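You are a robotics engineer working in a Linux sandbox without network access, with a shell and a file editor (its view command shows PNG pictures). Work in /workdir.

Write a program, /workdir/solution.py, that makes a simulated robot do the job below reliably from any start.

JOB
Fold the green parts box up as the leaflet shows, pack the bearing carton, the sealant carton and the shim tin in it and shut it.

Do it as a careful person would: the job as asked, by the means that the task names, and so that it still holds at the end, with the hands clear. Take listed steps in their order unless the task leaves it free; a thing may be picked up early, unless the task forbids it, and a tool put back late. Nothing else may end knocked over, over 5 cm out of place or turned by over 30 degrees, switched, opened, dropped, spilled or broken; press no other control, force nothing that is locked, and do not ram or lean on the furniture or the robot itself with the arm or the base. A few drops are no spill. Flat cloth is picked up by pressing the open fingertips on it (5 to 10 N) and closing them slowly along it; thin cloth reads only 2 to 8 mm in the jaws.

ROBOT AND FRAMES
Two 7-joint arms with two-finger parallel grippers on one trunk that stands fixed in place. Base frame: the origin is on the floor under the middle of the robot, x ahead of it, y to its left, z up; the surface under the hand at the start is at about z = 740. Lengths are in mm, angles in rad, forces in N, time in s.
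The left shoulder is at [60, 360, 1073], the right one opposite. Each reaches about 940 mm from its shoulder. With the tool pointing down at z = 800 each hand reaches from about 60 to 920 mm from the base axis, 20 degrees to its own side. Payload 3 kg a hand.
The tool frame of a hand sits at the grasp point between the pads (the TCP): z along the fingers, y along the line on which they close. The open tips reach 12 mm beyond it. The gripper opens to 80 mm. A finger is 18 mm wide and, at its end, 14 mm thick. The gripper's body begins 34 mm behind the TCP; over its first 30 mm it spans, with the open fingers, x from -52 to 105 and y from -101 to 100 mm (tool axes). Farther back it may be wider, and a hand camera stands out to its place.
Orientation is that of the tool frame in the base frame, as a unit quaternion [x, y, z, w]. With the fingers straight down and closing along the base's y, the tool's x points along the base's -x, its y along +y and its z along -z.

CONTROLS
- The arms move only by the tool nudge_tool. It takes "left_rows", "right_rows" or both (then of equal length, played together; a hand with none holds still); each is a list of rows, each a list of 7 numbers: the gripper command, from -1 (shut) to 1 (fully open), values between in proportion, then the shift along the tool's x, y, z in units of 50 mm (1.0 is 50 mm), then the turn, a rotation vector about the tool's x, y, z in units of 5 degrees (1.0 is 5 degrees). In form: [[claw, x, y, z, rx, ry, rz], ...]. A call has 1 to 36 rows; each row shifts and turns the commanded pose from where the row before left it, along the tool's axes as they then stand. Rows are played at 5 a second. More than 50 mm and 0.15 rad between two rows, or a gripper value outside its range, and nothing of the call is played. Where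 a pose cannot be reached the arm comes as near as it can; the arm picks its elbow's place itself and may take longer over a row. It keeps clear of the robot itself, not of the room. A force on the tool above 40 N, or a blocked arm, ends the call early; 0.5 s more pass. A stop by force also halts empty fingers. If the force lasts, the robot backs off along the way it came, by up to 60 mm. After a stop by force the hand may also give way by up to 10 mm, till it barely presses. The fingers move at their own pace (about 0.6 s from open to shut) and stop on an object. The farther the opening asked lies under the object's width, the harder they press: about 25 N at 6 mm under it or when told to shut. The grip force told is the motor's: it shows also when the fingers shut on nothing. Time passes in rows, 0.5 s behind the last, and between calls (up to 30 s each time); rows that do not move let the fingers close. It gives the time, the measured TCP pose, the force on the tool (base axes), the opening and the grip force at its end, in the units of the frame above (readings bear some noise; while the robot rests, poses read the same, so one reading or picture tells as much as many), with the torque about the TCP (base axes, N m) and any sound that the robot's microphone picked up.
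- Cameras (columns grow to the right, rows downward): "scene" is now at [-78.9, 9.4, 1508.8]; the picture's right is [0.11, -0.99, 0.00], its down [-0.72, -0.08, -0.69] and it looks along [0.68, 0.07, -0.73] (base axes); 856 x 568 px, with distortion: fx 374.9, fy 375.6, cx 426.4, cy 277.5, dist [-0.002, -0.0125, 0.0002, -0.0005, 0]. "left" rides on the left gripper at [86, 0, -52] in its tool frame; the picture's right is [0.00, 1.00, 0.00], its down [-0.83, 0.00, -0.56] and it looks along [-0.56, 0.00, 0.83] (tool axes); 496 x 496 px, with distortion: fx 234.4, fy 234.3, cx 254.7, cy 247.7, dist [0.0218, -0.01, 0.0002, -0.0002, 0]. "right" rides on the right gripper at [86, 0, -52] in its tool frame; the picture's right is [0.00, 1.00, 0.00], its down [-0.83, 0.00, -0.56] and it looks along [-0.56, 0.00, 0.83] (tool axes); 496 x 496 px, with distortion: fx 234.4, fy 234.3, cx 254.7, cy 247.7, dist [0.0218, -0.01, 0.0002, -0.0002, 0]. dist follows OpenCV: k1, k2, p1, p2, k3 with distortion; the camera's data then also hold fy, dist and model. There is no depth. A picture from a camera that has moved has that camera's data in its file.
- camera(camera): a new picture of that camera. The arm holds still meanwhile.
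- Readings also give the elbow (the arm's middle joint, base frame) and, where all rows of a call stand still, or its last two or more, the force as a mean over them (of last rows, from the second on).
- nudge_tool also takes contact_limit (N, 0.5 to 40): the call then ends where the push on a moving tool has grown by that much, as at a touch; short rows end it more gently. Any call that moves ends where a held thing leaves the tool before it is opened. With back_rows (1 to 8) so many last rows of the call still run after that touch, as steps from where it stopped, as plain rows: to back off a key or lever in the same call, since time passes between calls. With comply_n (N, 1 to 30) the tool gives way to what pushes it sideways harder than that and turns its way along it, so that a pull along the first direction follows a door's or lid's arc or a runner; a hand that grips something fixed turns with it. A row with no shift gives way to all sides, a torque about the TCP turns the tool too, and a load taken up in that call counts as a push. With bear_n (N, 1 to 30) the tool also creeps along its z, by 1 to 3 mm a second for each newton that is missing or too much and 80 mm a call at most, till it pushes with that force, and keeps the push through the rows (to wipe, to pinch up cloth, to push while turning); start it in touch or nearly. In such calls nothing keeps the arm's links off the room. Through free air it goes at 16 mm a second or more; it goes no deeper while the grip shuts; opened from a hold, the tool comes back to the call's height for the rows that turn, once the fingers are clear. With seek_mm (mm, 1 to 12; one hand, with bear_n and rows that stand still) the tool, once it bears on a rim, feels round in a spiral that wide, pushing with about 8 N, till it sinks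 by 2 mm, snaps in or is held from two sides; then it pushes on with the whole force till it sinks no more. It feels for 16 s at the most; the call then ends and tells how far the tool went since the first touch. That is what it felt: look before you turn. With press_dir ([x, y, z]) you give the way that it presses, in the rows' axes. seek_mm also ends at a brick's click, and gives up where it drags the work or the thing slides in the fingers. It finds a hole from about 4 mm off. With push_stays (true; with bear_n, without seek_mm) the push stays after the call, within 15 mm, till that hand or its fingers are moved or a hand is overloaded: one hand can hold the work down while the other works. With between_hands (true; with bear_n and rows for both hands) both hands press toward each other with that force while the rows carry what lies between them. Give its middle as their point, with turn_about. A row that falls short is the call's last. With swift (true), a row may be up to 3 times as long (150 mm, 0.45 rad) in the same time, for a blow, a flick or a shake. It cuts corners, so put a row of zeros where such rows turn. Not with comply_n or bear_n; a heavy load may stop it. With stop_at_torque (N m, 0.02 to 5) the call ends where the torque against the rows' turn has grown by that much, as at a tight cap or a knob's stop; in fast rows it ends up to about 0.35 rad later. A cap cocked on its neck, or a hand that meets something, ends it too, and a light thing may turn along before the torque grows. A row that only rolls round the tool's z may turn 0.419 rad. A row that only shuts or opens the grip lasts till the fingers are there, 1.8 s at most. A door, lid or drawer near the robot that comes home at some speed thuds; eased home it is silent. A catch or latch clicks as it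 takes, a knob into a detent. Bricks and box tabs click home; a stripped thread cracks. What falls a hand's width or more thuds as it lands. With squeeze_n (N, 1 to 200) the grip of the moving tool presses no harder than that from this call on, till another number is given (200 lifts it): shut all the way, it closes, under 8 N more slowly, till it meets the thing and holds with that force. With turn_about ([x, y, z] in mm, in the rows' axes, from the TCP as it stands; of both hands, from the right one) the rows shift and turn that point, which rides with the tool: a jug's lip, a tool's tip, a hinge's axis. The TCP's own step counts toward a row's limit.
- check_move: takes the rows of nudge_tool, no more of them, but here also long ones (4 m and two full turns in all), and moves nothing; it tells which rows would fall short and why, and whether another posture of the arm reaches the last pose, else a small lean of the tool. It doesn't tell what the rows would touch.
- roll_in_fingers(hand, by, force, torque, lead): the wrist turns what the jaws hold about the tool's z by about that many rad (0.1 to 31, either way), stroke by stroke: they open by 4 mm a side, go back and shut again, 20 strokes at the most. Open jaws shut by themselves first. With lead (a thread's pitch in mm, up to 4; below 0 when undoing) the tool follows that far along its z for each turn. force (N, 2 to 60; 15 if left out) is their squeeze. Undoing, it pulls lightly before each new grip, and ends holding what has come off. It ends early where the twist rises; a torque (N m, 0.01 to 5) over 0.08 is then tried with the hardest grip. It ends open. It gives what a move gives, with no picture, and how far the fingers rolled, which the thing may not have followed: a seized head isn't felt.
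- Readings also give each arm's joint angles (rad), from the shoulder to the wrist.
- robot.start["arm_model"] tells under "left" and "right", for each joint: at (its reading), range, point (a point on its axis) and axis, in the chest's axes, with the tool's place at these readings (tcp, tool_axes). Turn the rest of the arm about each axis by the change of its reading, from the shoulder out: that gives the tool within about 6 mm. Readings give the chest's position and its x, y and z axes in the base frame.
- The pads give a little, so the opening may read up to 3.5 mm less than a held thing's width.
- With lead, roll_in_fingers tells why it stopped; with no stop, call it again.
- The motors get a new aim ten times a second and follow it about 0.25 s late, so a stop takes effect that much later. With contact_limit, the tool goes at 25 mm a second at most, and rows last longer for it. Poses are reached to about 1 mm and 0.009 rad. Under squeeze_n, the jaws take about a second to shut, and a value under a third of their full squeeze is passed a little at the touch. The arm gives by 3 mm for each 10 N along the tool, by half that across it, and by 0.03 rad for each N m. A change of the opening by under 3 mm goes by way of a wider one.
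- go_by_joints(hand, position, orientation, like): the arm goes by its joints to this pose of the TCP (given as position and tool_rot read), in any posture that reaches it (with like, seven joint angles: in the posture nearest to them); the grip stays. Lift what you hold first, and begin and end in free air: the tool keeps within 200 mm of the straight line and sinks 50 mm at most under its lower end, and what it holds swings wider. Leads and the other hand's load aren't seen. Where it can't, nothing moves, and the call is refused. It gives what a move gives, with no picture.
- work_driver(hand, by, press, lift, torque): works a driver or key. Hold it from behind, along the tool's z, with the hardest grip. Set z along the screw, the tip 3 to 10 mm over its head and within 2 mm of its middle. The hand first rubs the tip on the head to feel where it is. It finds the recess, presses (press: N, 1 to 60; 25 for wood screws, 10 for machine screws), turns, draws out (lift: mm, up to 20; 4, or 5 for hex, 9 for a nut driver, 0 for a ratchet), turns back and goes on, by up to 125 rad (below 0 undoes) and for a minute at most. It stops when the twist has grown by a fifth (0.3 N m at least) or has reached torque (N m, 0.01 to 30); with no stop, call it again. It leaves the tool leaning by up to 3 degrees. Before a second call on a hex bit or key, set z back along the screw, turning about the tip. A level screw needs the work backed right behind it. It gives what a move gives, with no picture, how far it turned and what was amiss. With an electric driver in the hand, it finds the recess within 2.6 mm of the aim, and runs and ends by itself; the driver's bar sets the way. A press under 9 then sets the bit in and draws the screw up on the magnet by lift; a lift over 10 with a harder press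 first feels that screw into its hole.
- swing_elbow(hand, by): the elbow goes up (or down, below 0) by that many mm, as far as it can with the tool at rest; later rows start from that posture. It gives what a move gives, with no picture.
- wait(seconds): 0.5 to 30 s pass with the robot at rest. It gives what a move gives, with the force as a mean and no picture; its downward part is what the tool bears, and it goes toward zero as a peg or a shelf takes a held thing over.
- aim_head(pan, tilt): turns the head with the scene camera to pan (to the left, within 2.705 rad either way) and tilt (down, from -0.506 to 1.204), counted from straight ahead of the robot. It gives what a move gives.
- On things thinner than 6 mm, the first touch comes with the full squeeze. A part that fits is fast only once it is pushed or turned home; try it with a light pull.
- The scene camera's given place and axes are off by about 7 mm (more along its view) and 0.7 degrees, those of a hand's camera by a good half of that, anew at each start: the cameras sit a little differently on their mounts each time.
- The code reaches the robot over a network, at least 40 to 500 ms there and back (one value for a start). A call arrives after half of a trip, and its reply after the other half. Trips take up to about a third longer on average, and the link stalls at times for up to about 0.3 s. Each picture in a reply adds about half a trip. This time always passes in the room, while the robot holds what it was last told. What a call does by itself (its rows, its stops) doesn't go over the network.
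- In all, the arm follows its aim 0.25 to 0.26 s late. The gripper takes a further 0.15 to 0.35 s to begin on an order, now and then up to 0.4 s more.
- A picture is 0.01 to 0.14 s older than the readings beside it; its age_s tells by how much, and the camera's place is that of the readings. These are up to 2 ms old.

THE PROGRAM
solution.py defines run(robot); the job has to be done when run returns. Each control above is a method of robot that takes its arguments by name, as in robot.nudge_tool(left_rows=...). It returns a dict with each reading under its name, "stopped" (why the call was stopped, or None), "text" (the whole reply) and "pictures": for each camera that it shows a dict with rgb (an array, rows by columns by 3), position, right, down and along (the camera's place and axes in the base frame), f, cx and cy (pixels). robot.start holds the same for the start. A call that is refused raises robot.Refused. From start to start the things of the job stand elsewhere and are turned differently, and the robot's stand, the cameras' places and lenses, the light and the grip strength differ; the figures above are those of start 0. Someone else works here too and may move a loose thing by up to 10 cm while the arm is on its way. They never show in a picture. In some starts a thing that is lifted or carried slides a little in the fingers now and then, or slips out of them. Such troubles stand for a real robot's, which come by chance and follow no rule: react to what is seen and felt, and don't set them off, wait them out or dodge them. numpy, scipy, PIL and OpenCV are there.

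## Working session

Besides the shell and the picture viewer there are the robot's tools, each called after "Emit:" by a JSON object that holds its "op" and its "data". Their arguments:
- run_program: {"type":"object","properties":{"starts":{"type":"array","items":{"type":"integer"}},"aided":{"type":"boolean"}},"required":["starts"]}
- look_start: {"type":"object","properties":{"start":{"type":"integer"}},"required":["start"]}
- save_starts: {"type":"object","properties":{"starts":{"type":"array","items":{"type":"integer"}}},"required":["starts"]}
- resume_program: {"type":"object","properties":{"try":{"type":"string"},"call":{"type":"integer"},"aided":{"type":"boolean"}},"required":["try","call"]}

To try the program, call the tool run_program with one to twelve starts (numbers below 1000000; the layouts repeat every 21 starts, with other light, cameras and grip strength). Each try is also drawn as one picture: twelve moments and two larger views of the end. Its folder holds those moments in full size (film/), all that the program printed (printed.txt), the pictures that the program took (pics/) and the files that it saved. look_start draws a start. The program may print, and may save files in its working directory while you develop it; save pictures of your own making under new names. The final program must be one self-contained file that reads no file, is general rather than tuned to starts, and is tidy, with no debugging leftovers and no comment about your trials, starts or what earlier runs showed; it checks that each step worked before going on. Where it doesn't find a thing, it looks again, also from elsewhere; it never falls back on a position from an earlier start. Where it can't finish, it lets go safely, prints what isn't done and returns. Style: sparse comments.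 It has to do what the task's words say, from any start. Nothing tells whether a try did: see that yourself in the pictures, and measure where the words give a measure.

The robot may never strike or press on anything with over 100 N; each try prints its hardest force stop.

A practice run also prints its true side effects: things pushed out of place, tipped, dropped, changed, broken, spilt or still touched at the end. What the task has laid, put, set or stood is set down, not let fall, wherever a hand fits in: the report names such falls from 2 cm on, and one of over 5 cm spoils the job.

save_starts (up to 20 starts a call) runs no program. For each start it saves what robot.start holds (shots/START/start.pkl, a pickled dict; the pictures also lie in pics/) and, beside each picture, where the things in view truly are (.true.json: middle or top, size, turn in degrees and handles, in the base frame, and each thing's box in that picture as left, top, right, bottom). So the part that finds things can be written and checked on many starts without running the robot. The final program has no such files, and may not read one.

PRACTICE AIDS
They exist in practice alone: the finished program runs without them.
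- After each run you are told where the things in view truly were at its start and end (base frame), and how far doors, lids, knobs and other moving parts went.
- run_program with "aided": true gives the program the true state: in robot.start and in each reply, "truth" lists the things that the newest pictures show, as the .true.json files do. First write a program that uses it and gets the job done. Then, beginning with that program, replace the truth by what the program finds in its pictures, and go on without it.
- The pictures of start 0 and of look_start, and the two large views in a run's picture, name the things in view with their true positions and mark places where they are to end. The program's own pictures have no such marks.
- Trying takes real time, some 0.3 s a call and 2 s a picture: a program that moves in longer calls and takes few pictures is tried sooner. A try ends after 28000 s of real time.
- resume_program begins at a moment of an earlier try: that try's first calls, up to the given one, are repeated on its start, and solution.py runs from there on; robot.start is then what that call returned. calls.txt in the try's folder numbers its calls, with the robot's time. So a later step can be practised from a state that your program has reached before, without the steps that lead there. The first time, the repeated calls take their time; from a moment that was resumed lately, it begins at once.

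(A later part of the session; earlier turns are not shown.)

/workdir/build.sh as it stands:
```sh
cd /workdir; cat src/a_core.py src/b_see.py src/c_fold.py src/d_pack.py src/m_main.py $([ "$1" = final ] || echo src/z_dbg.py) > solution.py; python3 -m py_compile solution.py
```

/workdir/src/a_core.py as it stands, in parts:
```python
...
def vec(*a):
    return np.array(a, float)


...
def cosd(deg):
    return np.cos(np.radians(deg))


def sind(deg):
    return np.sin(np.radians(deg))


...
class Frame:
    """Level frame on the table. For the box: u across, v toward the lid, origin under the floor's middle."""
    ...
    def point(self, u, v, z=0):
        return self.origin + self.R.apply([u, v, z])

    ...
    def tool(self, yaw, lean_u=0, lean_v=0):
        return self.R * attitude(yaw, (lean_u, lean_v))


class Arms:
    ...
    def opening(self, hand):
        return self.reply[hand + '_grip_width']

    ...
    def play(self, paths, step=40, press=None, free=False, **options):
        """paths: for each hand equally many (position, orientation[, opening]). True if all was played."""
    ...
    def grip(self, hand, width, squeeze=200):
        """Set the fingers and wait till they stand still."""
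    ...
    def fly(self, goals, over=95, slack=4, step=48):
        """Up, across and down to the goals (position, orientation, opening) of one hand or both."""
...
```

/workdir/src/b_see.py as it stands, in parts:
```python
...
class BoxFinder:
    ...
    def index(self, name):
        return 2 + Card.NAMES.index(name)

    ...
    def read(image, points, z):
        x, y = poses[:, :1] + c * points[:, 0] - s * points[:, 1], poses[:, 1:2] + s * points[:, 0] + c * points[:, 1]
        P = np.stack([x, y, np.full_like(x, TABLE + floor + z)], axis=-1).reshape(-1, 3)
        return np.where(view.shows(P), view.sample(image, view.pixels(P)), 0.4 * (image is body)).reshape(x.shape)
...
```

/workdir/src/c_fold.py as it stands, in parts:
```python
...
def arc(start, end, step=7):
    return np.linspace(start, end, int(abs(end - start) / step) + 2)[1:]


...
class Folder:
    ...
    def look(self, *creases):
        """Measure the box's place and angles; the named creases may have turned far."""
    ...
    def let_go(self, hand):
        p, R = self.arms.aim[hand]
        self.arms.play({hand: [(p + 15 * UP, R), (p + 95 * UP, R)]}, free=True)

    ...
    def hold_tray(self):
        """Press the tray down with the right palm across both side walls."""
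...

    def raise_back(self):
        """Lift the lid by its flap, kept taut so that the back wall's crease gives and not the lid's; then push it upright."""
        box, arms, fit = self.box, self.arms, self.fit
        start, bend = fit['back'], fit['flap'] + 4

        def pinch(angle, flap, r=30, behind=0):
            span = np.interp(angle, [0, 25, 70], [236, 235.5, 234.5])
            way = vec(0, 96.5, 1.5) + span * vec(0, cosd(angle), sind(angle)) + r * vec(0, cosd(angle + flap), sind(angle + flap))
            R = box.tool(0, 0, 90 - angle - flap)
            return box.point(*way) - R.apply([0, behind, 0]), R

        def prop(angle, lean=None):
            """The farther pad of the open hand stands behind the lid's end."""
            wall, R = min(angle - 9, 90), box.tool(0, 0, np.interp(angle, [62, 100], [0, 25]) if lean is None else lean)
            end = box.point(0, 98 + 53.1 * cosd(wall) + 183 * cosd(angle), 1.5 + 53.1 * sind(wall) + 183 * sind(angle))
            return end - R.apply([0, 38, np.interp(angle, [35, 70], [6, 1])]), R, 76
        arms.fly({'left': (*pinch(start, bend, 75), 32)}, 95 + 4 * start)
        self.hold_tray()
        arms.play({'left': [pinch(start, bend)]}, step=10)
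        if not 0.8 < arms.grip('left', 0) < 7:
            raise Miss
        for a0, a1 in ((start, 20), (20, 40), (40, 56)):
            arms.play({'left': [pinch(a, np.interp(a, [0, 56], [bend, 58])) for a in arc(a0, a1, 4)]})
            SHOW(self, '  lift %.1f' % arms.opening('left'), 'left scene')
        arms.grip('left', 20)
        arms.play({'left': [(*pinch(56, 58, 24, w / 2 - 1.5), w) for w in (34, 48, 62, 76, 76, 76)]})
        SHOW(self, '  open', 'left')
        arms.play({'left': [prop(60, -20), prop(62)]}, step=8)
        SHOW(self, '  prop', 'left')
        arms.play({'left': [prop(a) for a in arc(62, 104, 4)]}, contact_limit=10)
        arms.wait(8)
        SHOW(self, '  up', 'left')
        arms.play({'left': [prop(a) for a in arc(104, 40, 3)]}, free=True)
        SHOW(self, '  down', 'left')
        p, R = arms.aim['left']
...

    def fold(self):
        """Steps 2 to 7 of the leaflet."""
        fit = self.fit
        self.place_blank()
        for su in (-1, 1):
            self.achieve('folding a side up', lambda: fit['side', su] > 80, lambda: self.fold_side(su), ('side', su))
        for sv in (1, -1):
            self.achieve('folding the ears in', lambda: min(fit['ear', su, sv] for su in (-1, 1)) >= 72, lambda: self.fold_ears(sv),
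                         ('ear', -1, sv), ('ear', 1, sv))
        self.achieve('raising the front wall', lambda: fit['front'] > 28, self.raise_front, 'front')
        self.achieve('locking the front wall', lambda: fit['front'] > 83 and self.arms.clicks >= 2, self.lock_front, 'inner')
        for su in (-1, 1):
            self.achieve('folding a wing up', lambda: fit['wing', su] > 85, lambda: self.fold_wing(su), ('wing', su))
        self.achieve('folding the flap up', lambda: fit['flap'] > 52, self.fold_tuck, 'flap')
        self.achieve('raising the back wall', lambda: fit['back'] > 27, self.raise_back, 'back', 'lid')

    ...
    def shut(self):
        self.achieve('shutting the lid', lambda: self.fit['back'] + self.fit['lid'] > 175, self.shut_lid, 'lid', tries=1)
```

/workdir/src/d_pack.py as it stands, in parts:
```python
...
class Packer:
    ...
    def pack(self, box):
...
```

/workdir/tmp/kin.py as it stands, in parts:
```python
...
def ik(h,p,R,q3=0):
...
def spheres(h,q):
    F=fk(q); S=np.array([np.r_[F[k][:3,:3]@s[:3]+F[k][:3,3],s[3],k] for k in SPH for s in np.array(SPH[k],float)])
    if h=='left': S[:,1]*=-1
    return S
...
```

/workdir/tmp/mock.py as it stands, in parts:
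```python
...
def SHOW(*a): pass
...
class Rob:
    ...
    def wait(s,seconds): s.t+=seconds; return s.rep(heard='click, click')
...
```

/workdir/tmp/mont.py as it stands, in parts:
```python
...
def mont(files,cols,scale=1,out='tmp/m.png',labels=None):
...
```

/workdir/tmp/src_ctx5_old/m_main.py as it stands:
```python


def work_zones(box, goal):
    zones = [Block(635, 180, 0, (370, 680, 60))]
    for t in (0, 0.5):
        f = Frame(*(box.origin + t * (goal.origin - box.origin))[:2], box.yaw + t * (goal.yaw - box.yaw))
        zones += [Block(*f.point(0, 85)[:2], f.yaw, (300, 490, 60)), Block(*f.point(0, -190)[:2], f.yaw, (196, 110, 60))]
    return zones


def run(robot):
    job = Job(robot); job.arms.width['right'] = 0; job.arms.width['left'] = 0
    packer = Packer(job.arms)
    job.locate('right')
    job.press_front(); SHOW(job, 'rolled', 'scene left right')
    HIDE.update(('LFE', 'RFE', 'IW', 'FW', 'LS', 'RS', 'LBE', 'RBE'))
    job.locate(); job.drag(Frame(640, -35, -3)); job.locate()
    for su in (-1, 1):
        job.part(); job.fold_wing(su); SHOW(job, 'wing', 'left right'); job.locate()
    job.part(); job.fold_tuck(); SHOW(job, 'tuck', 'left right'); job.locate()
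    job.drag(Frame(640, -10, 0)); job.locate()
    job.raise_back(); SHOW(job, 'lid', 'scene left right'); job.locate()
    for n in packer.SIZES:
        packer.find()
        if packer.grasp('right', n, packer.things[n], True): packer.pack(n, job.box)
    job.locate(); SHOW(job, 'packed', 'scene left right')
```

```bash
cd /workdir && cat src/d_pack.py src/m_main.py
```

```text
class Block(Frame):
    """An upright block on the table: a thing to pack, or something to keep clear of."""

    def __init__(self, x, y, yaw, size, floor=0):
        super().__init__(x, y, yaw)
        self.size, self.floor = vec(*size), floor

    def gap(self, points):
        out = np.abs(self.local(points) - [0, 0, self.floor + self.size[2] / 2]) - self.size / 2
        return (np.linalg.norm(np.maximum(out, 0), axis=1) + np.minimum(out[:, :2].max(axis=1), 0) * (out[:, 2] < 0)).min()

    def rim(self):
        t = np.linspace(-0.5, 0.5, 9)
        return self.origin + self.R.apply(np.array([(a, b, 0.3) for a in t for b in t if max(abs(a), abs(b)) == 0.5]) * self.size)


class Disc(Block):
    def gap(self, points):
        p = self.local(points)
        out = np.stack([np.hypot(p[:, 0], p[:, 1]) - self.size[0] / 2, p[:, 2] - self.floor - self.size[2]], axis=1)
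        return (np.linalg.norm(np.maximum(out, 0), axis=1) + np.minimum(out.max(axis=1), 0)).min()

    def rim(self):
        return self.origin + np.array([(cosd(a), sind(a), 0.6) for a in range(0, 360, 15)]) * self.size / 2


def thing_at(name, x, y, yaw, floor=0):
    return (Disc if name == 'shim tin' else Block)(x, y, yaw, THINGS[name][0], floor)


@cache
def hand_hull(width):
    fingers = [(x, s * (width / 2 + y), z) for x in (-9, 9) for s in (-1, 1) for y, z in ((0, TIP), (14, TIP), (14, -7), (26, -25))]
    body = [(x, y, -34) for x in (-20, 20) for y in np.linspace(-102, 102, 9)]
    mounts = [(x, y, -46) for x in (-55, -35, 50, 72, 105) for y in (-15, 15)]
    wrist = [(r * cosd(a), r * sind(a), z) for r, z in ((50, -100), (60, -150)) for a in range(0, 360, 30)]
    return np.array(fingers + body + mounts + wrist, float)


def in_reach(hand, p, R, spare=4):
    """Whether the arm is long enough for this pose and the wrist has the travel for it."""
    axis = R.apply(UP)
    d = np.append(SHOULDER[hand], 1073) - (p - 207 * axis)
    along = d @ axis
    yaw, lean = yaw_and_lean(hand, R)
    roll = wrap(yaw - np.degrees(np.arctan2(-d[1], -d[0])) - (45 if hand == 'right' else -45))
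    cramped = np.linalg.norm(lean) > 23 and np.linalg.norm(p[:2] - SHOULDER[hand]) < 690
    return np.hypot(along, np.linalg.norm(d - along * axis) - 88) < 719 - spare and abs(roll) < 154 and not cramped


class Packer:
    """Finds and moves the three things."""
    BERTHS = {'sealant carton': (40, 0), 'bearing carton': (-29, 30), 'shim tin': (-29, -36)}
    STANDS = {'sealant carton': (612, -234, 90), 'bearing carton': (696, -246, 0), 'shim tin': (792, -246, 0)}
    TIP_HEIGHT = 8

    def __init__(self, arms, eyes, room):
        self.arms, self.eyes, self.room = arms, eyes, room
        self.things, self.fixed, self.tray, self.held = {}, [], None, None

    def in_tray(self, p):
        return self.tray is not None and np.abs(self.tray.local(p)[:2]).max() < 88

    def sight(self, view, name, least=0.72):
        likeness, x, y, yaw = find_thing(view, name)
        floor = 3 * self.in_tray(vec(x, y, TABLE))
        if floor:
            likeness, x, y, yaw = find_thing(view, name, floor)
        if likeness > least:
            self.things[name] = thing_at(name, x, y, yaw, floor)
        return likeness > least

    def find(self, names, tray_first=False):
        """Look for these things, from one place after another."""
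        missing = list(names)
        spots = [(640, -140, 1000), (500, -130, 1000), (750, -140, 1000), (560, -260, 1020)]
        if self.tray:
            spots.insert(0 if tray_first else 1, self.tray.point(15, -60, 230))
        else:
            spots.insert(3, (700, 20, 1000))
        for spot in spots:
            self.arms.retire('right', vec(*spot))
            view, = self.eyes.views('right')
            missing = [name for name in missing if not self.sight(view, name)]
            if not missing:
                return
        view, = self.eyes.views('scene')
        for name in missing:
            if not self.sight(view, name, 0.5):
                raise Trouble(f'the {name} was not found')

    def clear_of(self, name, hull, gap=4):
        cell = np.clip((hull[:, :2] - BENCH[0, 0, :2]) / 4, 0, vec(*self.room.shape) - 1).astype(int)
        return self.room[cell[:, 0], cell[:, 1]].min() > 16 and all(t.gap(hull) > gap for t in self.others(name))

    def others(self, name):
        return [t for n, t in self.things.items() if n != name] + self.fixed

    def grasp(self, hand, name, thing, upright=False):
        """The best grasp (position, orientation, opening), or None. Far things are taken with the hand leant back."""
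        length, width, _ = thing.size
        step = 15 if name == 'shim tin' else 90 if length == width else 180
        slack = 6 if name == 'shim tin' else length / 2 - 14
        home = inward(hand, thing.origin)[:2]
        options = []
        for yaw, twist in product(thing.yaw + np.arange(0, 360, step), (0, -10, 10, -18, 18) if step == 90 and not upright else (0,)):
            yaw += twist
            x, y = vec(cosd(yaw), sind(yaw)), vec(-sind(yaw), cosd(yaw))
            x, y = x * np.sign(x @ home), y * np.sign(y @ home)
            for lean, side, off in [(0, 0, 0)] if upright else product((0, 10, 20, 28, 35, 40, 45, 48), (0, 5, 9), (0, slack / 2, slack)):
                for spare in (24,) if twist else (24, 12):
                    cost = lean + 4 * (side + abs(twist)) + off / 3 + (24 - spare) * 2 + abs(wrap(yaw - YAW_MID[hand])) / 30
                    options.append((cost, yaw, lean * x + side * y, np.append(off * x, 0), width + spare))
        for _, yaw, lean, off, opening in sorted(options, key=lambda o: o[0]):
            R = attitude(yaw, lean)
            p = thing.origin + off + UP * (thing.floor + (4 + tip_drop(R, opening) if lean.any() else TIP + self.TIP_HEIGHT))
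            if in_reach(hand, p, R):
                hull = p + R.apply(hand_hull(opening))
                if hull[:, 2].min() > TABLE + 3.5 and self.clear_of(name, hull, 3):
                    return p, R, opening

    def holds(self, hand, name):
        return THINGS[name][0][1] - 13 < self.arms.opening(hand) < THINGS[name][0][1] + 4

    def take(self, hand, name, upright=False):
        """Take the thing after a close look at it; the grasp, or None if it has moved or slipped."""
        arms = self.arms
        for attempt in range(2):
            thought = self.things[name]
            grasp = self.grasp(hand, name, thought, upright)
            if not grasp:
                return None
            arms.fly({hand: (grasp[0] + 65 * UP, grasp[1], 80)})
            if not self.sight(self.eyes.views(hand)[0], name, 0.6):
                # Glare may hide the colours, so it is looked at from farther back as well.
                arms.shift(hand, 70 * UP + 60 * inward(hand, grasp[0]), free=True)
                if not self.sight(self.eyes.views(hand)[0], name, 0.6):
                    return None
            if np.linalg.norm(self.things[name].origin - thought.origin) < 15:
                break
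        else:
            return None
        grasp = self.grasp(hand, name, self.things[name], upright)
        if not grasp:
            return None
        p, R, opening = grasp
        arms.fly({hand: (p + (65 if self.in_tray(p) else 24) * UP, R, opening)}, 70)
        if arms.go(hand, p, step=4, contact_limit=6):
            arms.grip(hand, 0)
            if self.holds(hand, name):
                self.held = hand, name
                return grasp
        self.release(hand, opening)

    def release(self, hand, opening):
        self.held = None
        self.arms.grip(hand, opening)
        self.arms.shift(hand, 75 * UP, free=True)

    def bring(self, hand, name, path):
        """Carry the held thing along the path and set it down at its end; False if it was lost on the way."""
        arms, (p, R) = self.arms, path[-1]
        for goal in path[:-1] + [(p + 14 * UP, R)]:
            for _ in range(2):
                if arms.play({hand: [goal]}, step=20, free=True) or not self.holds(hand, name):
                    break
            if not self.holds(hand, name):
                self.release(hand, 70)
                return False
        arms.touch(hand, -17 * UP, 2.5)
        self.release(hand, THINGS[name][0][1] + 9)
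        return True

    def astray(self, name, x, y, yaw):
        """How far this is from the thing's own stand beside the work."""
        x0, y0, yaw0 = self.STANDS[name]
        return np.hypot(x - x0, y - y0) + abs(wrap(yaw - yaw0, 0, 180 if name == 'sealant carton' else 90)) / 2 * (name != 'shim tin')

    def stand(self, hand, name, grasp, zones):
        """Where to put a thing out of the zones, or at least in easy reach: (cost, the thing there, the hand's pose) or None."""
        thing, others = self.things[name], self.others(name)
        span = 180 if name == 'sealant carton' else 90
        spins = {0} if name == 'shim tin' else {wrap(-thing.yaw, 0, span), wrap(90 - thing.yaw, 0, span), 0}
        options = sorted((self.astray(name, x, y, thing.yaw + spin), x, y, spin) for x, y, spin in product(range(612, 850, 12), range(-270, 100, 12), spins))
        for avoided, room in ((zones, 30), (zones, 16), (zones[:1], 25)):
            for cost, x, y, spin in options:
                to = thing_at(name, x, y, thing.yaw + spin)
                rim = to.rim()
                if rim[:, 0].min() < 590 or rim[:, 1].min() < -296 or any(z.gap(rim) < 8 for z in avoided) or any(t.gap(rim) < room for t in others):
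                    continue
                p, R = to.point(*thing.local(grasp[0])), turn(UP, spin) * grasp[1]
                if in_reach(hand, p, R) and self.clear_of(name, p + R.apply(hand_hull(thing.size[1] + 9))) and self.grasp('right', name, to, True):
                    return cost, to, (p, R)

    def awkward(self, names, zones=()):
        """Those of the things that lie in the zones or where the right hand can't take them upright."""
        return [n for n in names if any(z.gap(self.things[n].rim()) < 0 for z in zones) or not self.grasp('right', n, self.things[n], True)]

    def next_move(self, pending, zones, depth):
        """(hand, name) for the first of so many moves after which nothing is pending, or None."""
        names, moves = pending(), []
        for name in names if len(names) == depth else THINGS if len(names) < depth else ():
            thing = self.things[name]
            for hand in () if self.in_tray(thing.origin) else HANDS[::-1]:
                grasp = self.grasp(hand, name, thing)
                stand = grasp and self.stand(hand, name, grasp, zones)
                if stand and (name in names or stand[0] + 15 < self.astray(name, *thing.origin[:2], thing.yaw)):
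                    moves.append((stand[0], name, hand, stand[1]))
                    break
        for _, name, hand, to in sorted(moves):
            thing, self.things[name] = self.things[name], to
            works = not pending() or self.next_move(pending, zones, depth - 1)
            self.things[name] = thing
            if works:
                return hand, name

    def make_way(self, pending, zones):
        arms = self.arms
        move = next(filter(None, (self.next_move(pending, zones, depth) for depth in range(1, 6))), None)
        if not move:
            raise Trouble(f'the {pending()[0]} lies where it cannot be moved')
        hand, name = move
        if hand == 'left':
            arms.retire('right', vec(520, -330, 1000))
        grasp = self.take(hand, name)
        if grasp:
            p, R = (self.stand(hand, name, grasp, zones) or [grasp[:2]])[-1]
            self.bring(hand, name, [q[:2] for q in arms.flight(hand, p + 30 * UP, R, 0, p[2] - TABLE - TIP + 30)] + [(p, R)])
        if hand == 'left':
            arms.retire('left', vec(520, 330, 1000))

    def clear(self, zones):
        """Make room for folding; the first zone is the blank itself."""
        for _ in range(12):
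            self.find(THINGS)
            if not self.awkward(THINGS, zones):
                return
            try:
                self.make_way(lambda: self.awkward(THINGS, zones), zones)
            except Miss:
                self.back_off()
        raise Trouble('no room could be made for folding')

    def back_off(self):
        if self.held:
            hand, name = self.held
            self.arms.touch(hand, (TABLE + TIP + 3 - self.arms.aim[hand][0][2]) * UP, 2.5)
            self.release(hand, THINGS[name][0][1] + 12)

    def packed(self, name):
        return np.abs(self.tray.local(self.things[name].rim())[:, :2]).max() < 87

    def berth(self, name):
        """The hand's pose for setting the thing down in the tray, at its own place or the nearest free one."""
        u0, v0 = self.BERTHS[name]
        inside = [t for n, t in self.things.items() if n != name and self.in_tray(t.origin)]
        for du, dv in sorted(product(range(-100, 101, 4), repeat=2), key=lambda d: np.hypot(*d)):
            p, R = self.tray.point(u0 + du, v0 + dv, 3 + TIP + self.TIP_HEIGHT), self.tray.tool(90)
            to = thing_at(name, *p[:2], self.tray.yaw + 90, 3)
            hull = p + R.apply(hand_hull(to.size[1] + 9))
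            if np.abs(self.tray.local(to.rim())[:, :2]).max() < 76 and np.abs(self.tray.local(hull[:16])[:, :2]).max() < 89:
                if all(t.gap(np.concatenate([to.rim(), hull[:16]])) > 2 for t in inside):
                    return p, R
        raise Trouble(f'there is no room left for the {name}')

    def put_in(self, name):
        p, R = self.berth(name)
        grasp = self.take('right', name, True)
        if grasp:
            low, high = TABLE + TIP + self.TIP_HEIGHT + 28, TABLE + TIP + self.TIP_HEIGHT + 69
            gate = self.tray.point(self.tray.local(p)[0], -112 - THINGS[name][0][0] / 2)
            path = [(np.append(grasp[0][:2], high), grasp[1])]
            if self.tray.local(grasp[0])[1] < -175 and name != 'sealant carton':
                path = [(np.append(grasp[0][:2], low), grasp[1])]
            path += [(np.append(gate[:2], high), R), (np.append(p[:2], high), R), (p, R)]
            self.bring('right', name, path)

    def pack(self, box):
        self.tray = box
        walls = [(0, -93, 186, 10), (0, 93, 186, 4), (-92, 0, 4, 190), (92, 0, 4, 190)]
        self.fixed = [Block(*box.point(u, v)[:2], box.yaw, (du, dv, 58 if v < 0 else 54)) for u, v, du, dv in walls]
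        self.arms.retire('left', vec(520, 380, 1020))
        self.find(THINGS)
        for name in THINGS:
            for _ in range(6):
                if self.packed(name):
                    break
                try:
                    if self.awkward([name]):
                        self.make_way(lambda: self.awkward([name]), [Block(*box.point(0, 130)[:2], box.yaw, (250, 510, 60))])
                    else:
                        self.put_in(name)
                except Miss:
                    self.back_off()
                self.find([name], tray_first=True)
            if not self.packed(name):
                raise Trouble(f'the {name} could not be packed')


def work_zones(box):
    """What the blank and the hands sweep over while it is slid, folded and pulled."""
    zones = []
    for f in (box, between(box, BLANK_PLACE, 0.5)):
        zones += [Block(*f.point(0, 85)[:2], f.yaw, (300, 490, 60)), Block(*f.point(0, -190)[:2], f.yaw, (196, 110, 60))]
    return zones + [Block(635, 180, 0, (370, 680, 60))]


def run(robot):
    arms, eyes = Arms(robot), Eyes(robot)
    folder, packer = Folder(arms, eyes), None
    to_do = ['fold the box', 'pack it', 'shut it']
    try:
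        views = folder.find_blank()
        packer = Packer(arms, eyes, room_map(views, folder.box))
        arms.retire('left', vec(560, 380, 1000))
        packer.clear(work_zones(folder.box))
        folder.look()
        folder.fold()
        to_do.pop(0)
        packer.pack(folder.box)
        to_do.pop(0)
        folder.look('back')
        folder.shut()
        print('The box is folded, packed and shut.')
    except (Trouble, Miss, robot.Refused) as trouble:
        if packer:
            packer.back_off()
        folder.back_off()
        print(f"Not done: {', '.join(to_do)} ({str(trouble) or 'a move fell short'}).")
```

```bash
cd /workdir && cat src/z_dbg.py tmp/res.py tmp/e3.py tmp/mont.py; ls runs | tail -12; ls runs/048_start18 runs/048_start18/pics | tail -40
```

```text
np.set_printoptions(precision=1, suppress=True, linewidth=200)
import json, pickle, traceback
DBG = {'truth': {}, 'n': 0}
ABBR = {'front': 'front wall', 'top': 'wall top', 'inner': 'inner wall', 'back': 'back wall', 'lid': 'lid', 'flap': 'lid flap'}
for _s, _n in ((-1, 'left'), (1, 'right')):
    ABBR.update({('side', _s): _n + ' side', ('wing', _s): _n + ' lid wing', ('ear', _s, 1): _n + ' back ear', ('ear', _s, -1): _n + ' front ear'})
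ab = lambda n: ''.join(w[0] for w in n.split()).upper()


def _note(self, r, old=Arms.note):
    old(self, r)
    open('log.txt', 'a').write(json.dumps({k: (v if isinstance(v, (str, float, int, type(None))) else list(v)) for k, v in r.items() if k not in ('pictures', 'truth', 'chest axes')}) + '\n')
    known = ('stops so far', 't:', 'left_', 'right_', 'chest', 'head', 'left joints', 'right joints')
    for l in r['text'].split('\n'):
        if not l.startswith(known) and 'as much as was asked' not in l and 'held thing' not in l: print('  ! t%.0f' % r['t'], l[:150])
Arms.note = _note


def _views(self, *cams):
    out = []
    for c in cams:
        r = self.robot.camera(camera=c)
        DBG['truth'].update({x['name'].replace('green parts box ', ''): x for x in r.get('truth', [])})
        out.append(View(c, r['pictures'][c], self.mounts[c]))
    DBG['views'] = DBG.get('views', [])[-5:] + out
    return out
Eyes.views = _views


def _refine(self, views, *a, old=BoxFinder.refine, **k):
    before = self.state.copy()
    q = old(self, views, *a, **k)
    DBG['q'] = q; DBG['last'] = views
    return q
BoxFinder.refine = _refine


def REPORT(self, tag, before):
    T, f = DBG['truth'], self.fit
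    b = T.get('green parts box')
    DBG['n'] += 1
    pickle.dump(dict(tag=tag, before=before, after=f.state.copy(), truth=dict(T), views=[(v.camera, {**v.picture, 'rgb': cv2.imencode('.png', v.picture['rgb'])[1]}, v.mount.copy()) for v in DBG['last']]), open('look%02d.pkl' % DBG['n'], 'wb'))
    s = ' '.join(f"{ab(ABBR[n])}={f[n]:.0f}" + (f"/{T[ABBR[n]]['now']:.0f}" if ABBR[n] in T else '') for n in Card.NAMES[1:]
                 if n in tag or (ABBR[n] in T and abs(T[ABBR[n]]['now'] - f[n]) > 4))
    print('t%.0f L%d q%.2f' % (self.arms.reply['t'], DBG['n'], DBG['q']), f.state[:3], 'err', f.state[:3] - [*b['centre'][:2], b['yaw']] if b else '', s)


def _look(self, *creases, old=Folder.look):
    DBG['truth'] = {}; before = self.fit.state.copy()
    try:
        old(self, *creases)
    except Trouble:
        print('  LOOK FAILED')
        if not DBG['truth']: raise
    finally:
        REPORT(self, creases, before)
    T = DBG['truth']; b = T.get('green parts box')
    if b and np.abs(self.fit.state[:3] - [*b['centre'][:2], b['yaw']]).max() > 4:
        print('  FIX pose'); self.fit.state[:3] = *b['centre'][:2], b['yaw']
    for n in Card.NAMES[1:]:
        if ABBR[n] in T and abs(T[ABBR[n]]['now'] - self.fit[n]) > (7 if n in creases else 15):
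            print('  FIX', n); self.fit[n] = T[ABBR[n]]['now']
Folder.look = _look


def _find_blank(self, old=Folder.find_blank):
    try:
        return old(self)
    finally:
        REPORT(self, (), self.fit.state.copy()); print('  mounts', *[np.round(m, 2).tolist() for m in list(self.eyes.mounts.values())[:2]])
Folder.find_blank = _find_blank


def _sight(self, view, name, *a, old=Packer.sight):
    ok = old(self, view, name, *a)
    T = DBG['truth'].get(name)
    if not ok: print('  unseen', name, '%.2f' % find_thing(view, name)[0], T and T['centre'])
    elif T:
        t = self.things[name]; e = np.append(t.origin[:2] - T['centre'][:2], wrap(t.yaw - T['yaw'], 0, 90) * (name != 'shim tin'))
        if np.abs(e).max() > 4: print('  off', name, e)
    return ok
Packer.sight = _sight


def _take(self, hand, name, *a, old=Packer.take):
    g = old(self, hand, name, *a)
    print('t%.0f take' % self.arms.reply['t'], name[:4], hand, g and '%s lean %s' % (g[0], yaw_and_lean(hand, g[1])[1]), '%.1f' % self.arms.opening(hand))
    return g
Packer.take = _take


def _bring(self, hand, name, path, old=Packer.bring):
    ok = old(self, hand, name, path); print('  brought', ok, path[-1][0]); return ok
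Packer.bring = _bring


def _bear(self, hand, pusher, path, force, old=Folder.bear_along):
    try:
        old(self, hand, pusher, path, force)
    finally:
        pass
Folder.bear_along = _bear


def _miss(self, *a):
    print('  MISS', [(f.name, f.lineno) for f in traceback.extract_stack()[-5:-1]])
Miss.__init__ = _miss


def _lean(self, hand, force, old=Arms.lean_on):
    old(self, hand, force); print('  lean %.0f z%.1f w%.1f' % (self.force(hand)[2], self.pose(hand)[0][2], self.opening(hand)), self.clicks, end='')
Arms.lean_on = _lean


def SHOW(job, tag='', cams='scene'):
    DBG['truth'] = {}
    job.eyes.views(*cams.split()); T = DBG['truth']
    b = T.get('green parts box', {})
    print(tag, FORCE(job, 'left'), FORCE(job, 'right'), *[int(x) for x in b.get('centre', [])], b.get('yaw'), b.get('tilt') or '', ' '.join(f"{ab(n)}={t['now']:.1f}" for n, t in T.items() if ab(n) in ('BW', 'L', 'LF', 'LLW', 'RLW')))


def FORCE(job, h):
    return job.box.R.inv().apply(job.arms.force(h))


def _pinit(self, *a, old=Packer.__init__):
    old(self, *a); DBG['packer'] = self
Packer.__init__ = _pinit


def _report(self, tag, before, old=REPORT):
    old(self, tag, before)
    P = DBG.get('packer')
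    json.dump(dict(t=self.arms.reply['t'], state=self.fit.state.tolist(), mounts={k: v.tolist() for k, v in self.eyes.mounts.items()}, clicks=self.arms.clicks,
                   things={n: [*t.origin[:2], t.yaw, t.floor] for n, t in (P.things if P else {}).items()}), open('state%02d.json' % DBG['n'], 'w'))
REPORT = _report


def ANG(job, tag, names, cams='scene', hand='right'):
    DBG['truth'] = {}
    job.eyes.views(*cams.split()); T = DBG['truth']
    print(tag, FORCE(job, hand), 'w%.1f' % job.arms.opening(hand), ' '.join(f"{ab(n)}={t['now']:.0f}" for n, t in T.items() if ab(n) in names.split()))
# usage: res.py RUN LOOKNUM CODEFILE  -> solution.py that resumes there
import sys,json,os
run,n,code=sys.argv[1],int(sys.argv[2]),sys.argv[3]
S=json.load(open(f'runs/{run}/state{n:02d}.json'))
calls=[l.split() for l in open(f'runs/{run}/calls.txt') if l[0].isdigit()]
c=min((c for c in calls if c[3]!='camera'),key=lambda c:abs(float(c[1])-S['t']))
os.system('sh build.sh')
open('solution.py','a').write(f'''

S = {S!r}
def run(robot):
    arms, eyes = Arms(robot), Eyes(robot)
    folder = Folder(arms, eyes); fit = folder.fit
    packer = Packer(arms, eyes, np.full(BENCH.shape[:2], 500.))
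    fit.state[:] = S['state']; arms.clicks = S['clicks']
    for k, v in S['mounts'].items(): eyes.mounts[k][:] = v
    packer.things = {{n: thing_at(n, *t) for n, t in S['things'].items()}}
    try:
        test(arms, eyes, folder, fit, packer)
    except (Trouble, Miss) as e:
        print('ENDED', repr(e))
'''+open(code).read())
print(run,c)
def test(arms, eyes, folder, fit, packer):
    fit.state[:3] = 673, -68, -12; fit['flap'] = 0
    folder.look('flap', ('wing', 1))
    folder.achieve('wing', lambda: fit['wing', 1] > 85, lambda: folder.fold_wing(1), ('wing', 1))
    folder.achieve('flap', lambda: fit['flap'] > 52, folder.fold_tuck, 'flap')
    folder.raise_back()
    folder.look('back', 'lid')
import cv2,numpy as np,sys
def mont(files,cols,scale=1,out='tmp/m.png',labels=None):
    ims=[cv2.imread(f) if isinstance(f,str) else f for f in files]
    ims=[cv2.resize(i,None,fx=scale,fy=scale,interpolation=cv2.INTER_AREA if scale<1 else cv2.INTER_CUBIC) for i in ims]
    h=max(i.shape[0] for i in ims);w=max(i.shape[1] for i in ims)
    rows=(len(ims)+cols-1)//cols
    M=np.zeros((rows*h,cols*w,3),np.uint8)
    for k,i in enumerate(ims):
        M[k//cols*h:k//cols*h+i.shape[0],k%cols*w:k%cols*w+i.shape[1]]=i
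        cv2.putText(M,str(labels[k] if labels else k),(k%cols*w+3,k//cols*h+16),0,0.55,(0,0,255),2)
    cv2.imwrite(out,M)
039_start12
039_start18
039_start3
040_start18
041_start18
042_start18
043_start18
044_start18
045_start18
046_start18
047_start18
048_start18
412_left.json
412_left.png
413_right.json
413_right.png
423_left.json
423_left.png
424_right.json
424_right.png
439_left.json
439_left.png
440_right.json
440_right.png
462_left.json
462_left.png
463_right.json
463_right.png
475_left.json
475_left.png
476_scene.json
476_scene.png
478_left.json
478_left.png
479_scene.json
479_scene.png
481_left.json
481_left.png
482_scene.json
482_scene.png
485_left.json
485_left.png
487_left.json
487_left.png
490_left.json
490_left.png
492_left.json
492_left.png
497_left.json
497_left.png
498_right.json
498_right.png
```

```bash
cd /workdir && cat runs/048_start18/printed.txt | tail -30; python3 -c "
import sys; sys.path.insert(0,'tmp')
from mont import mont
P='runs/048_start18/pics/'
mont([P+'475_left.png',P+'481_left.png',P+'485_left.png',P+'487_left.png'],4,0.7)
import cv2
ims=[cv2.imread(P+f)[100:420,250:620] for f in ('476_scene.png','479_scene.png','482_scene.png')]
mont(ims,3,1.2,'tmp/m2.png')
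"
```

```text
t944 L1 q0.82 [672.8 -66.6 -12.3] err [-0.2  1.4 -0.3] LF=-0 RLW=77/78
t969 L2 q0.88 [641.6 -32.5  -3.4] err [-0.4  1.5 -0.4] 
t1013 L3 q0.87 [641.  -33.5  -3.3] err [-0.   1.5 -0.3] RLW=97/96
t1070 L4 q0.87 [640.4 -34.4  -3.1] err [-0.6  0.6 -0.1] LF=64/65
  lift 3.1 [-1.3 -1.4 -1. ] [-4.4 -1.4 24.5] 641 -34 741 -3.0  LF=62.9 L=9.4 RLW=96.0 LLW=87.2
  lift 3.1 [-0.6 -1.4 -2.6] [-3.7 -0.3 24.1] 642 -34 741 -3.0  LF=58.6 L=11.8 RLW=96.0 LLW=87.2
  lift 3.1 [0.1 1.1 1.9] [-3.1  0.1 24.5] 642 -34 741 -3.0  LF=56.0 L=12.6 RLW=96.0 LLW=87.2
  open [ 0.  -0.1 -0.1] [-2.4 -0.4 24.2] 642 -34 741 -3.0  BW=7.1 RLW=95.9 L=-3.5 LLW=87.2
  prop [ 0.3 -0.9  0.4] [-3.2 -0.5 23.4] 642 -34 741 -3.0  BW=7.1 RLW=95.9 L=-3.5 LLW=87.2
  up [-0.1 -0.  -0. ] [-1.6  0.2 23.7] 642 -34 741 -3.0  BW=7.1 L=-3.5 RLW=95.9 LLW=87.2
  down [0.1 0.3 0. ] [-1.3  0.7 23.6] 642 -34 741 -3.0  L=-3.5 RLW=95.9 LLW=87.2 LF=64.7
t1145 L5 q0.86 [642.4 -33.7  -3.1] err [ 0.4  0.3 -0.1] BW=5/7 L=-0/-3
```

View /workdir/tmp/m.png

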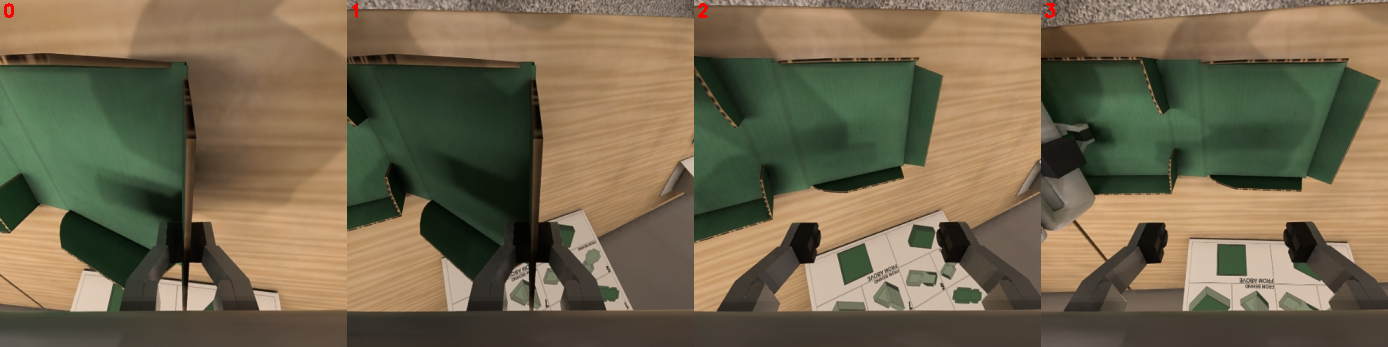

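View /workdir/tmp/m2.png

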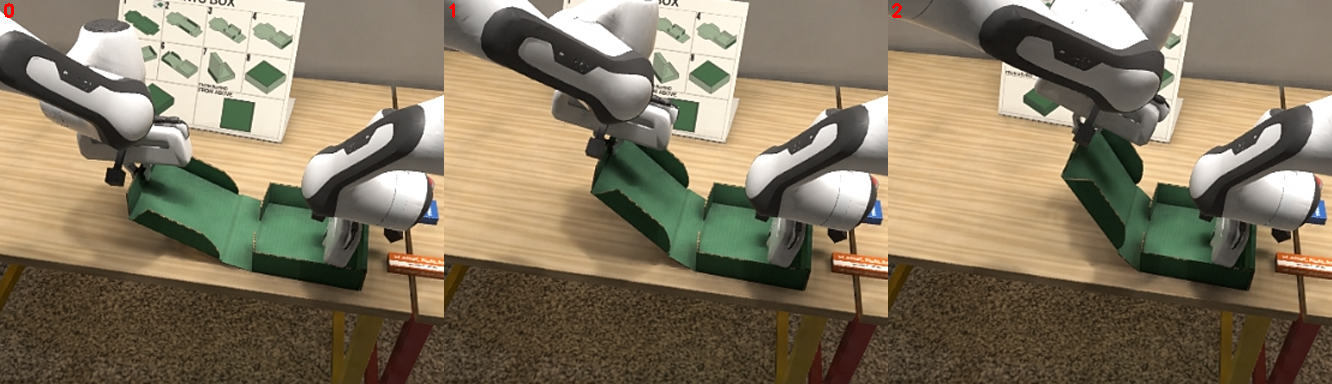

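```bash
cd /workdir && python3 - <<'E'
import re
s=open('src/c_fold.py').read()
a=s.index("    def raise_back(self):"); b=s.index("    def fold(self):")
new='''    def raise_back(self):
        """Lift the lid by its flap, kept taut so that the back wall's crease gives and not the lid's."""
        box, arms, fit = self.box, self.arms, self.fit
        start, bend = fit['back'], fit['flap'] + 4

        def pinch(angle, r=30):
            span = np.interp(angle, [0, 25, 70], [236, 235.5, 234.8])
            flap = angle + min(bend, np.interp(angle, [0, 56, 100], [70, 56, 22]))
            way = vec(0, 96.5, 1.5) + span * vec(0, cosd(angle), sind(angle)) + r * vec(0, cosd(flap), sind(flap))
            return box.point(*way), box.tool(0, 0, 90 - flap)
        arms.fly({'left': (*pinch(start, 75), 32)}, 95 + 4 * start)
        self.hold_tray()
        arms.play({'left': [pinch(start)]}, step=10)
        if not 0.8 < arms.grip('left', 0) < 7:
            raise Miss
        for a0, a1 in ((start, 56), (56, 80), (80, 100)):
            arms.play({'left': [pinch(a) for a in arc(a0, a1, 4)]})
            SHOW(self, '  lift %.1f' % arms.opening('left'), 'left scene')
        arms.wait(8)
        arms.play({'left': [pinch(a) for a in arc(100, 42, 4)]})
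        SHOW(self, '  back %.1f' % arms.opening('left'), 'left scene')
        arms.grip('left', 40)
        arms.play({'left': [pinch(42, 110)]}, free=True)
        fit['back'], fit['lid'] = 42, 2
        self.let_go('right')

'''
open('src/c_fold.py','w').write(s[:a]+new+s[b:])
E
cat tmp/mock.py | head -80; sh build.sh; GAP=1 python3 tmp/mock.py 2 | tail -30
```

```text
from lib import *
exec(''.join(open('/workdir/src/'+f).read() for f in ('c_fold.py','d_pack.py','m_main.py')))
def SHOW(*a): pass
import inspect,kin,os
GAP=os.environ.get('GAP'); CACHE={}; GAPS={}
class Rob:
    class Refused(Exception): pass
    def __init__(s,i):
        s.i=i; T=truth(i); s.T=T; s.t=0; s.calls=0; s.bad=set(); s.moves=[]
        s.P={'left':(vec(480,293,998),DOWN),'right':(vec(648,-197,1003),DOWN)}; s.w={'left':80,'right':80}; s.f={h:[0,0,0] for h in HANDS}
        s.items={n:[*T[n]['centre'][:2],T[n]['yaw']] for n in THINGS}; s.held=None; s.start=s.rep()
    def rep(s,**k):
        r=dict(text='',stopped=None,t=s.t,**k)
        for h in HANDS: r.update({h+'_position':s.P[h][0].tolist(),h+'_tool_rot':s.P[h][1].as_quat().tolist(),h+'_grip_width':s.w[h],h+'_force':s.f[h],h+'_joint angles':[0]*7})
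        return r
    def check(s,k,names):
        P=dict(s.P); n=len(k.get('left_rows') or k.get('right_rows'))
        for i in range(n):
            for h in HANDS:
                if k.get(h+'_rows'):
                    r=k[h+'_rows'][i]; p,R=P[h]; P[h]=(p+R.apply(vec(*r[1:4])*50),R*Rot.from_rotvec(np.radians(vec(*r[4:])*5)))
            if np.linalg.norm(P['left'][0]-P['right'][0])>420 or (i%2 and i<n-1): continue
            S=[]
            for h in HANDS:
                key=(h,*np.round(P[h][0]/3),*np.round(P[h][1].as_rotvec()*40))
                if key not in CACHE: CACHE[key]=kin.spheres(h,kin.ik(h,*P[h],0.2)[0])
                S.append(CACHE[key])
            a,b=S; g=(np.linalg.norm(a[:,None,:3]-b[None,:,:3],axis=2)-a[:,None,3]-b[None,:,3]).min()
            who=tuple([x for x in names if x not in('play','go','fly','must','shift','<lambda>','achieve','stay','grip')][:3])
            GAPS[who]=min(GAPS.get(who,(999,)),(g,s.calls,i,str(P['left'][0]),str(P['right'][0])))
    def wait(s,seconds): s.t+=seconds; return s.rep(heard='click, click')
    def nudge_tool(s,**k):
        s.calls+=1; names=[f.function for f in inspect.stack()[1:9]]
        if GAP: s.check(k,names)
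        for h in HANDS:
            rows=k.get(h+'_rows')
            if not rows: continue
            assert 1<=len(rows)<=36; n=len(rows)
            for r in rows:
                assert np.linalg.norm(r[1:4])<=1 and np.radians(np.linalg.norm(r[4:])*5)<=0.15 and -1<=r[0]<=1,(r,names)
                p,R=s.P[h]; s.P[h]=(p+R.apply(vec(*r[1:4])*50),R*Rot.from_rotvec(np.radians(vec(*r[4:])*5)))
                p,R=s.P[h]; axis=R.apply(UP); d=np.append(SHOULDER[h],1073)-(p-207*axis); al=d@axis
                e=np.hypot(al,np.linalg.norm(d-al*axis)-88)-719
                roll=wrap(yaw_and_lean(h,R)[0]-np.degrees(np.arctan2(-d[1],-d[0]))-(45 if h=='right' else -45))
                who=[x for x in names if x not in('play','go','fly','must','shift','<lambda>','achieve','stay','grip')][:2]
                if e>0 or abs(roll)>158: s.bad.add((h[0],*who,'reach' if e>0 else 'roll'))
            s.w[h]=(r[0]+1)*40
            s.f[h]=[0,0,k['bear_n']] if k.get('push_stays') else [0,0,35] if 'lean_on' in names else [0,0,0]
            if r[0]==-1:
                if 'take' in names and not s.held:
                    nm=min(s.items,key=lambda n:np.linalg.norm(s.items[n][:2]-p[:2])); it=s.items[nm]
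                    s.held=(h,nm,R.inv().apply(vec(*it[:2],750)-p),it[2]-yaw_and_lean(h,R)[0],R,it[2]); s.moves.append(h[0]+nm[2]+'%.0f'%np.linalg.norm(yaw_and_lean(h,R)[1]))
                if s.held and s.held[0]==h:
                    s.w[h]=THINGS[s.held[1]][0][1]; s.items[s.held[1]]=[*(p+R.apply(s.held[2]))[:2],s.held[5]+np.degrees((R*s.held[4].inv()).as_rotvec()[2])]
                if 'drag' in names or 'lock_front' in names: s.w[h]=9
                if 'raise_back' in names and h=='left': s.w[h]=2.5
            elif s.held and s.held[0]==h: s.held=None
        s.t+=n*0.2+1
        return s.rep()
def fb(self):
    r=self.arms.robot; b=r.T['green parts box']; self.fit.state[:3]=*b['centre'][:2],b['yaw']
    return [view(p) for p in sorted(glob.glob(f'shots/{r.i}/pics/*.png')) if 'scene' not in p]
Folder.find_blank=fb
Eyes.views=lambda self,*c:[None]*len(c)
BoxFinder.search=BoxFinder.swing=lambda *a:None; BoxFinder.refine=lambda *a:1
def sight(self,view,name,least=0):
    it=self.arms.robot.items[name]; self.things[name]=thing_at(name,*it,3*self.in_tray(vec(*it[:2],740))); return True
Packer.sight=sight
for i in map(int,sys.argv[1:]) if sys.argv[1:] else range(20):
    r=Rob(i); t=time.time(); print(i,end=' '); run(r); print('   ',r.calls,int(r.t),'%.0fs'%(time.time()-t),r.moves,sorted(r.bad))
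for k,g in GAPS.items():
    if g[0]<20: print(k,int(g[0]),*g[1:])
2 The box is folded, packed and shut.
    278 814 103s ['ra0', 'ra0', 'ra0', 'ri0'] []
('prise', 'lift_flap', 'fold_flap') 17 53 2 [795.4 148.7 752.5] [606.2  81.3 758. ]
('bear_along', 'prise', 'lift_flap') 17 54 0 [795.4 148.7 752.5] [606.2  81.3 758. ]
('raise_front', 'fold', 'run') 13 105 9 [639.6 180.6 754. ] [633.5  49.  843.3]
('fold_tuck', 'fold', 'run') 17 197 8 [657.4 297.1 783.4] [648.1 156.9 758. ]
('raise_back', 'fold', 'run') -36 214 5 [642.1   4.8 998.2] [638.2 -68.8 762.8]
```

```bash
cd /workdir && cat tmp/kin.py | head -70; cat tmp/lib.py; cat > tmp/g1.py <<'E'
from lib import *
import kin
box=Frame(640,-35,-3)
def gap(L,Rr):
    a=kin.spheres('left',kin.ik('left',*L,0.2)[0]); b=kin.spheres('right',kin.ik('right',*Rr,0.2)[0])
    G=(np.linalg.norm(a[:,None,:3]-b[None,:,:3],axis=2)-a[:,None,3]-b[None,:,3]); i,j=np.unravel_index(G.argmin(),G.shape)
    return int(G.min()),int(i),int(j)
for v,ln in ((-62,-15),(-72,-17)):
  R=box.tool(90,0,ln); H=(box.point(0,v,54.5)-R.apply([20,0,-34]),R)
  for angle,fl in ((80,30),(85,25),(90,25),(90,15),(96,22),(96,10),(100,22)):
    f=angle+fl
    way = vec(0, 96.5, 1.5) + 235 * vec(0, cosd(angle), sind(angle)) + 30 * vec(0, cosd(f), sind(f))
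    print(v,angle,fl,gap((box.point(*way),box.tool(0,0,90-f)),H))
E
cd tmp && python3 g1.py
```

```text
import numpy as np
from scipy.spatial.transform import Rotation as Rot
from scipy.optimize import least_squares
DH=[(0,0,0),(0,0,-90),(0,316,90),(82.5,0,90),(-82.5,384,-90),(0,0,90),(88,0,90)]
LO=np.array([-2.86,-1.73,-2.86,-3.037,-2.86,0.018,-2.86]);HI=np.array([2.86,1.73,2.86,-0.105,2.86,3.717,2.86])
def fk(q):
    T=np.eye(4); T[:3,3]=[60,-360,1073]; out=[]
    for (a,d,al),t in zip(DH,q):
        al=np.radians(al); c,s,ca,sa=np.cos(t),np.sin(t),np.cos(al),np.sin(al)
        T=T@np.array([[c,-s,0,a],[s*ca,c*ca,-sa,-sa*d],[s*sa,c*sa,ca,ca*d],[0,0,0,1]]); out.append(T)
    H=np.eye(4); H[:3,:3]=Rot.from_euler('z',135,degrees=True).as_matrix(); H[2,3]=207
    return out+[T@H]
M=np.diag([1,-1,1.])
SPH={4:[(0,55,0,60),(0,75,0,60),(0,0,-220,60),(0,50,-180,50),(0,80,-140,32),(0,85,-110,32),(0,90,-80,32),(0,95,-50,32)],
     5:[(0,0,0,55),(88,35,0,50),(88,-10,0,50)],6:[(0,0,70,48),(40,40,85,25)],
     7:[(0,y,z,24) for y in(-80,-40,0,40,80) for z in(-56,-80)]+[(88,0,-62,22),(55,0,-70,16),(-38,0,-66,22),(0,0,0,15)],3:[(0,0,20,55),(-80,95,0,60),(0,0,60,55)]}
def ik(h,p,R,q3=0):
    R=R.as_matrix(); p=np.array(p,float)
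    if h=='left': p=M@p; R=M@R@M
    def f(q):
        T=fk(q)[-1]
        return np.r_[T[:3,3]-p,300*Rot.from_matrix(R.T@T[:3,:3]).as_rotvec(),3*(q[2]-q3)]
    best=None
    for q7 in(0.8,-1.5,2.5):
        r=least_squares(f,[0.5,0.8,0,-1.3,0,2.1,q7],bounds=(LO,HI))
        if best is None or r.cost<best.cost: best=r
        if r.cost<1: break
    return best.x,np.linalg.norm(f(best.x)[:6])
def spheres(h,q):
    F=fk(q); S=np.array([np.r_[F[k][:3,:3]@s[:3]+F[k][:3,3],s[3],k] for k in SPH for s in np.array(SPH[k],float)])
    if h=='left': S[:,1]*=-1
    return S
def clear(L,R,q3=0):
    ql,el=ik("left",*L[:2],q3); qr,er=ik("right",*R[:2],q3); a,b=spheres('left',ql),spheres('right',qr)
    D=np.linalg.norm(a[:,None,:3]-b[None,:,:3],axis=2)-a[:,None,3]-b[None,:,3]
    i,j=np.unravel_index(D.argmin(),D.shape)
    return 'gap %4.0f (%d-%d) err %.0f %.0f q4 %.2f %.2f q7 %.1f %.1f'%(D.min(),a[i,4]+1,b[j,4]+1,el,er,ql[3],qr[3],ql[6],qr[6])
def follow(h,poses,q=None,free=False):
    out=[]
    if q is None: q=ik(h,*poses[0][:2])[0]
    for p,R,*_ in poses:
        Rm=R.as_matrix(); p=np.array(p,float)
        if h=='left': p=M@p; Rm=M@Rm@M
        q0=q.copy()
        def f(q):
            T=fk(q)[-1]
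            return np.r_[T[:3,3]-p,300*Rot.from_matrix(Rm.T@T[:3,:3]).as_rotvec(),(0.3*(q-q0) if free else 3*q[2:3])]
        r=least_squares(f,q,bounds=(LO,HI)); q=r.x; out.append((q,np.linalg.norm(r.fun[:6])))
    return out
import json,glob,sys,time,pickle
sys.path.insert(0,'/workdir/tmp')
from mont import mont
exec(''.join(open('/workdir/src/'+f).read() for f in ('a_core.py','b_see.py')))
np.set_printoptions(precision=1,suppress=True,linewidth=200)
def pic(p):
    p=p.replace('.png',''); c=json.load(open(p+'.json')); c['rgb']=cv2.imread(p+'.png')[...,::-1].copy(); return c
def view(p,mounts=None):
    cam=p.replace('.png','').split('_')[-1]
    return View(cam,pic(p),mounts[cam] if mounts else np.zeros(6))
def truth(i):
    T={}
    for f in glob.glob(f'/workdir/shots/{i}/pics/*.true.json'):
        d=json.load(open(f)); d=d if isinstance(d,list) else d.get('things',d)
        for t in d: T[t['name']]=t
    return T
def draw(F,v,s=2,win=2):
    im=cv2.resize(v.picture['rgb'][...,::-1],None,fx=s,fy=s,interpolation=cv2.INTER_CUBIC)
    pick,q,n,off=F.match(F.state,v,win)
    for a,o in zip(q,off):
        cv2.circle(im,tuple(int(x) for x in (a+0.5)*s*16),22,(0,0,255) if not abs(o)<1.3 else (255,0,255) if abs(o)>0.6 else (0,255,255),-1,cv2.LINE_AA,4)
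    return im
def load(p):
    d=pickle.load(open(p,'rb')); M={}
    d['views']=[View(c,{**q,'rgb':cv2.imdecode(q['rgb'],1)},M.setdefault(c,m)) for c,q,m in d['views']]; d['M']=M
    return d
-62 80 30 (47, 21, 1)
-62 85 25 (38, 21, 9)
-62 90 25 (11, 22, 9)
-62 90 15 (27, 21, 9)
-62 96 22 (-16, 22, 9)
-62 96 10 (2, 21, 9)
-62 100 22 (-39, 22, 9)
-72 80 30 (45, 21, 1)
-72 85 25 (35, 21, 1)
-72 90 25 (23, 21, 1)
-72 90 15 (33, 21, 1)
-72 96 22 (-1, 22, 9)
-72 96 10 (18, 21, 9)
-72 100 22 (-24, 22, 9)
```

```bash
cd /workdir && python3 - <<'E'
s=open('src/c_fold.py').read()
s=s.replace("np.interp(angle, [0, 56, 100], [70, 56, 22])","np.interp(angle, [0, 50, 91], [70, 56, 16])")
s=s.replace("((start, 56), (56, 80), (80, 100))","((start, 91),)")
s=s.replace("arc(100, 42, 4)","arc(91, 34, 4)").replace("pinch(42, 110)","pinch(34, 110)").replace("fit['back'], fit['lid'] = 42, 2","fit['back'], fit['lid'] = 34, 0")
open('src/c_fold.py','w').write(s)
E
cat > tmp/e4.py <<'E'
def test(arms, eyes, folder, fit, packer):
    folder.look('flap')
    folder.raise_back()
    folder.look('back', 'lid', 'flap')
    if fit['back'] < 20: return
    packer.pack(folder.box)
    folder.look('back', 'lid')
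    folder.shut()
E
python3 tmp/res.py 048_start18 4 tmp/e4.py; cat runs/048_start18/state04.json
```

```text
048_start18 ['402', '1070.1', 's', 'nudge_tool']
{"t": 1070.1, "state": [640.4197555678039, -34.40026835480812, -3.125507586327636, 89.17810824223963, 80.00001898649624, 100.0, 0.01241771703711304, 0.008449484366484454, 64.46740059119598, 88.63682486837055, 87.63347272254518, 88.91274599211643, 80.46575677775637, 88.17425933530419, 96.67475254037707, 88.63135365011914, 79.91821410635241], "mounts": {"left": [-2.9780523415451134, -0.2694042588805069, -4.684576510809732, 0.05919075759189425, 0.15209240657444353, -0.4977304801301672], "right": [2.2944239040726333, 5.1859863228698755, -8.624099740698986, -0.1144703763389966, 0.2358661717834551, -0.7278291937302196], "scene": [0.0, 0.0, 0.0, 0.0, 0.0, 0.0]}, "clicks": 2, "things": {"sealant carton": [613.9177557091804, -231.75510018846842, 90.08389356963599, 0], "bearing carton": [762.5042307413064, -250.25122070265706, 1.118249982561222, 0], "shim tin": [839.449694641675, -251.13314636387682, 0.0, 0]}}
```

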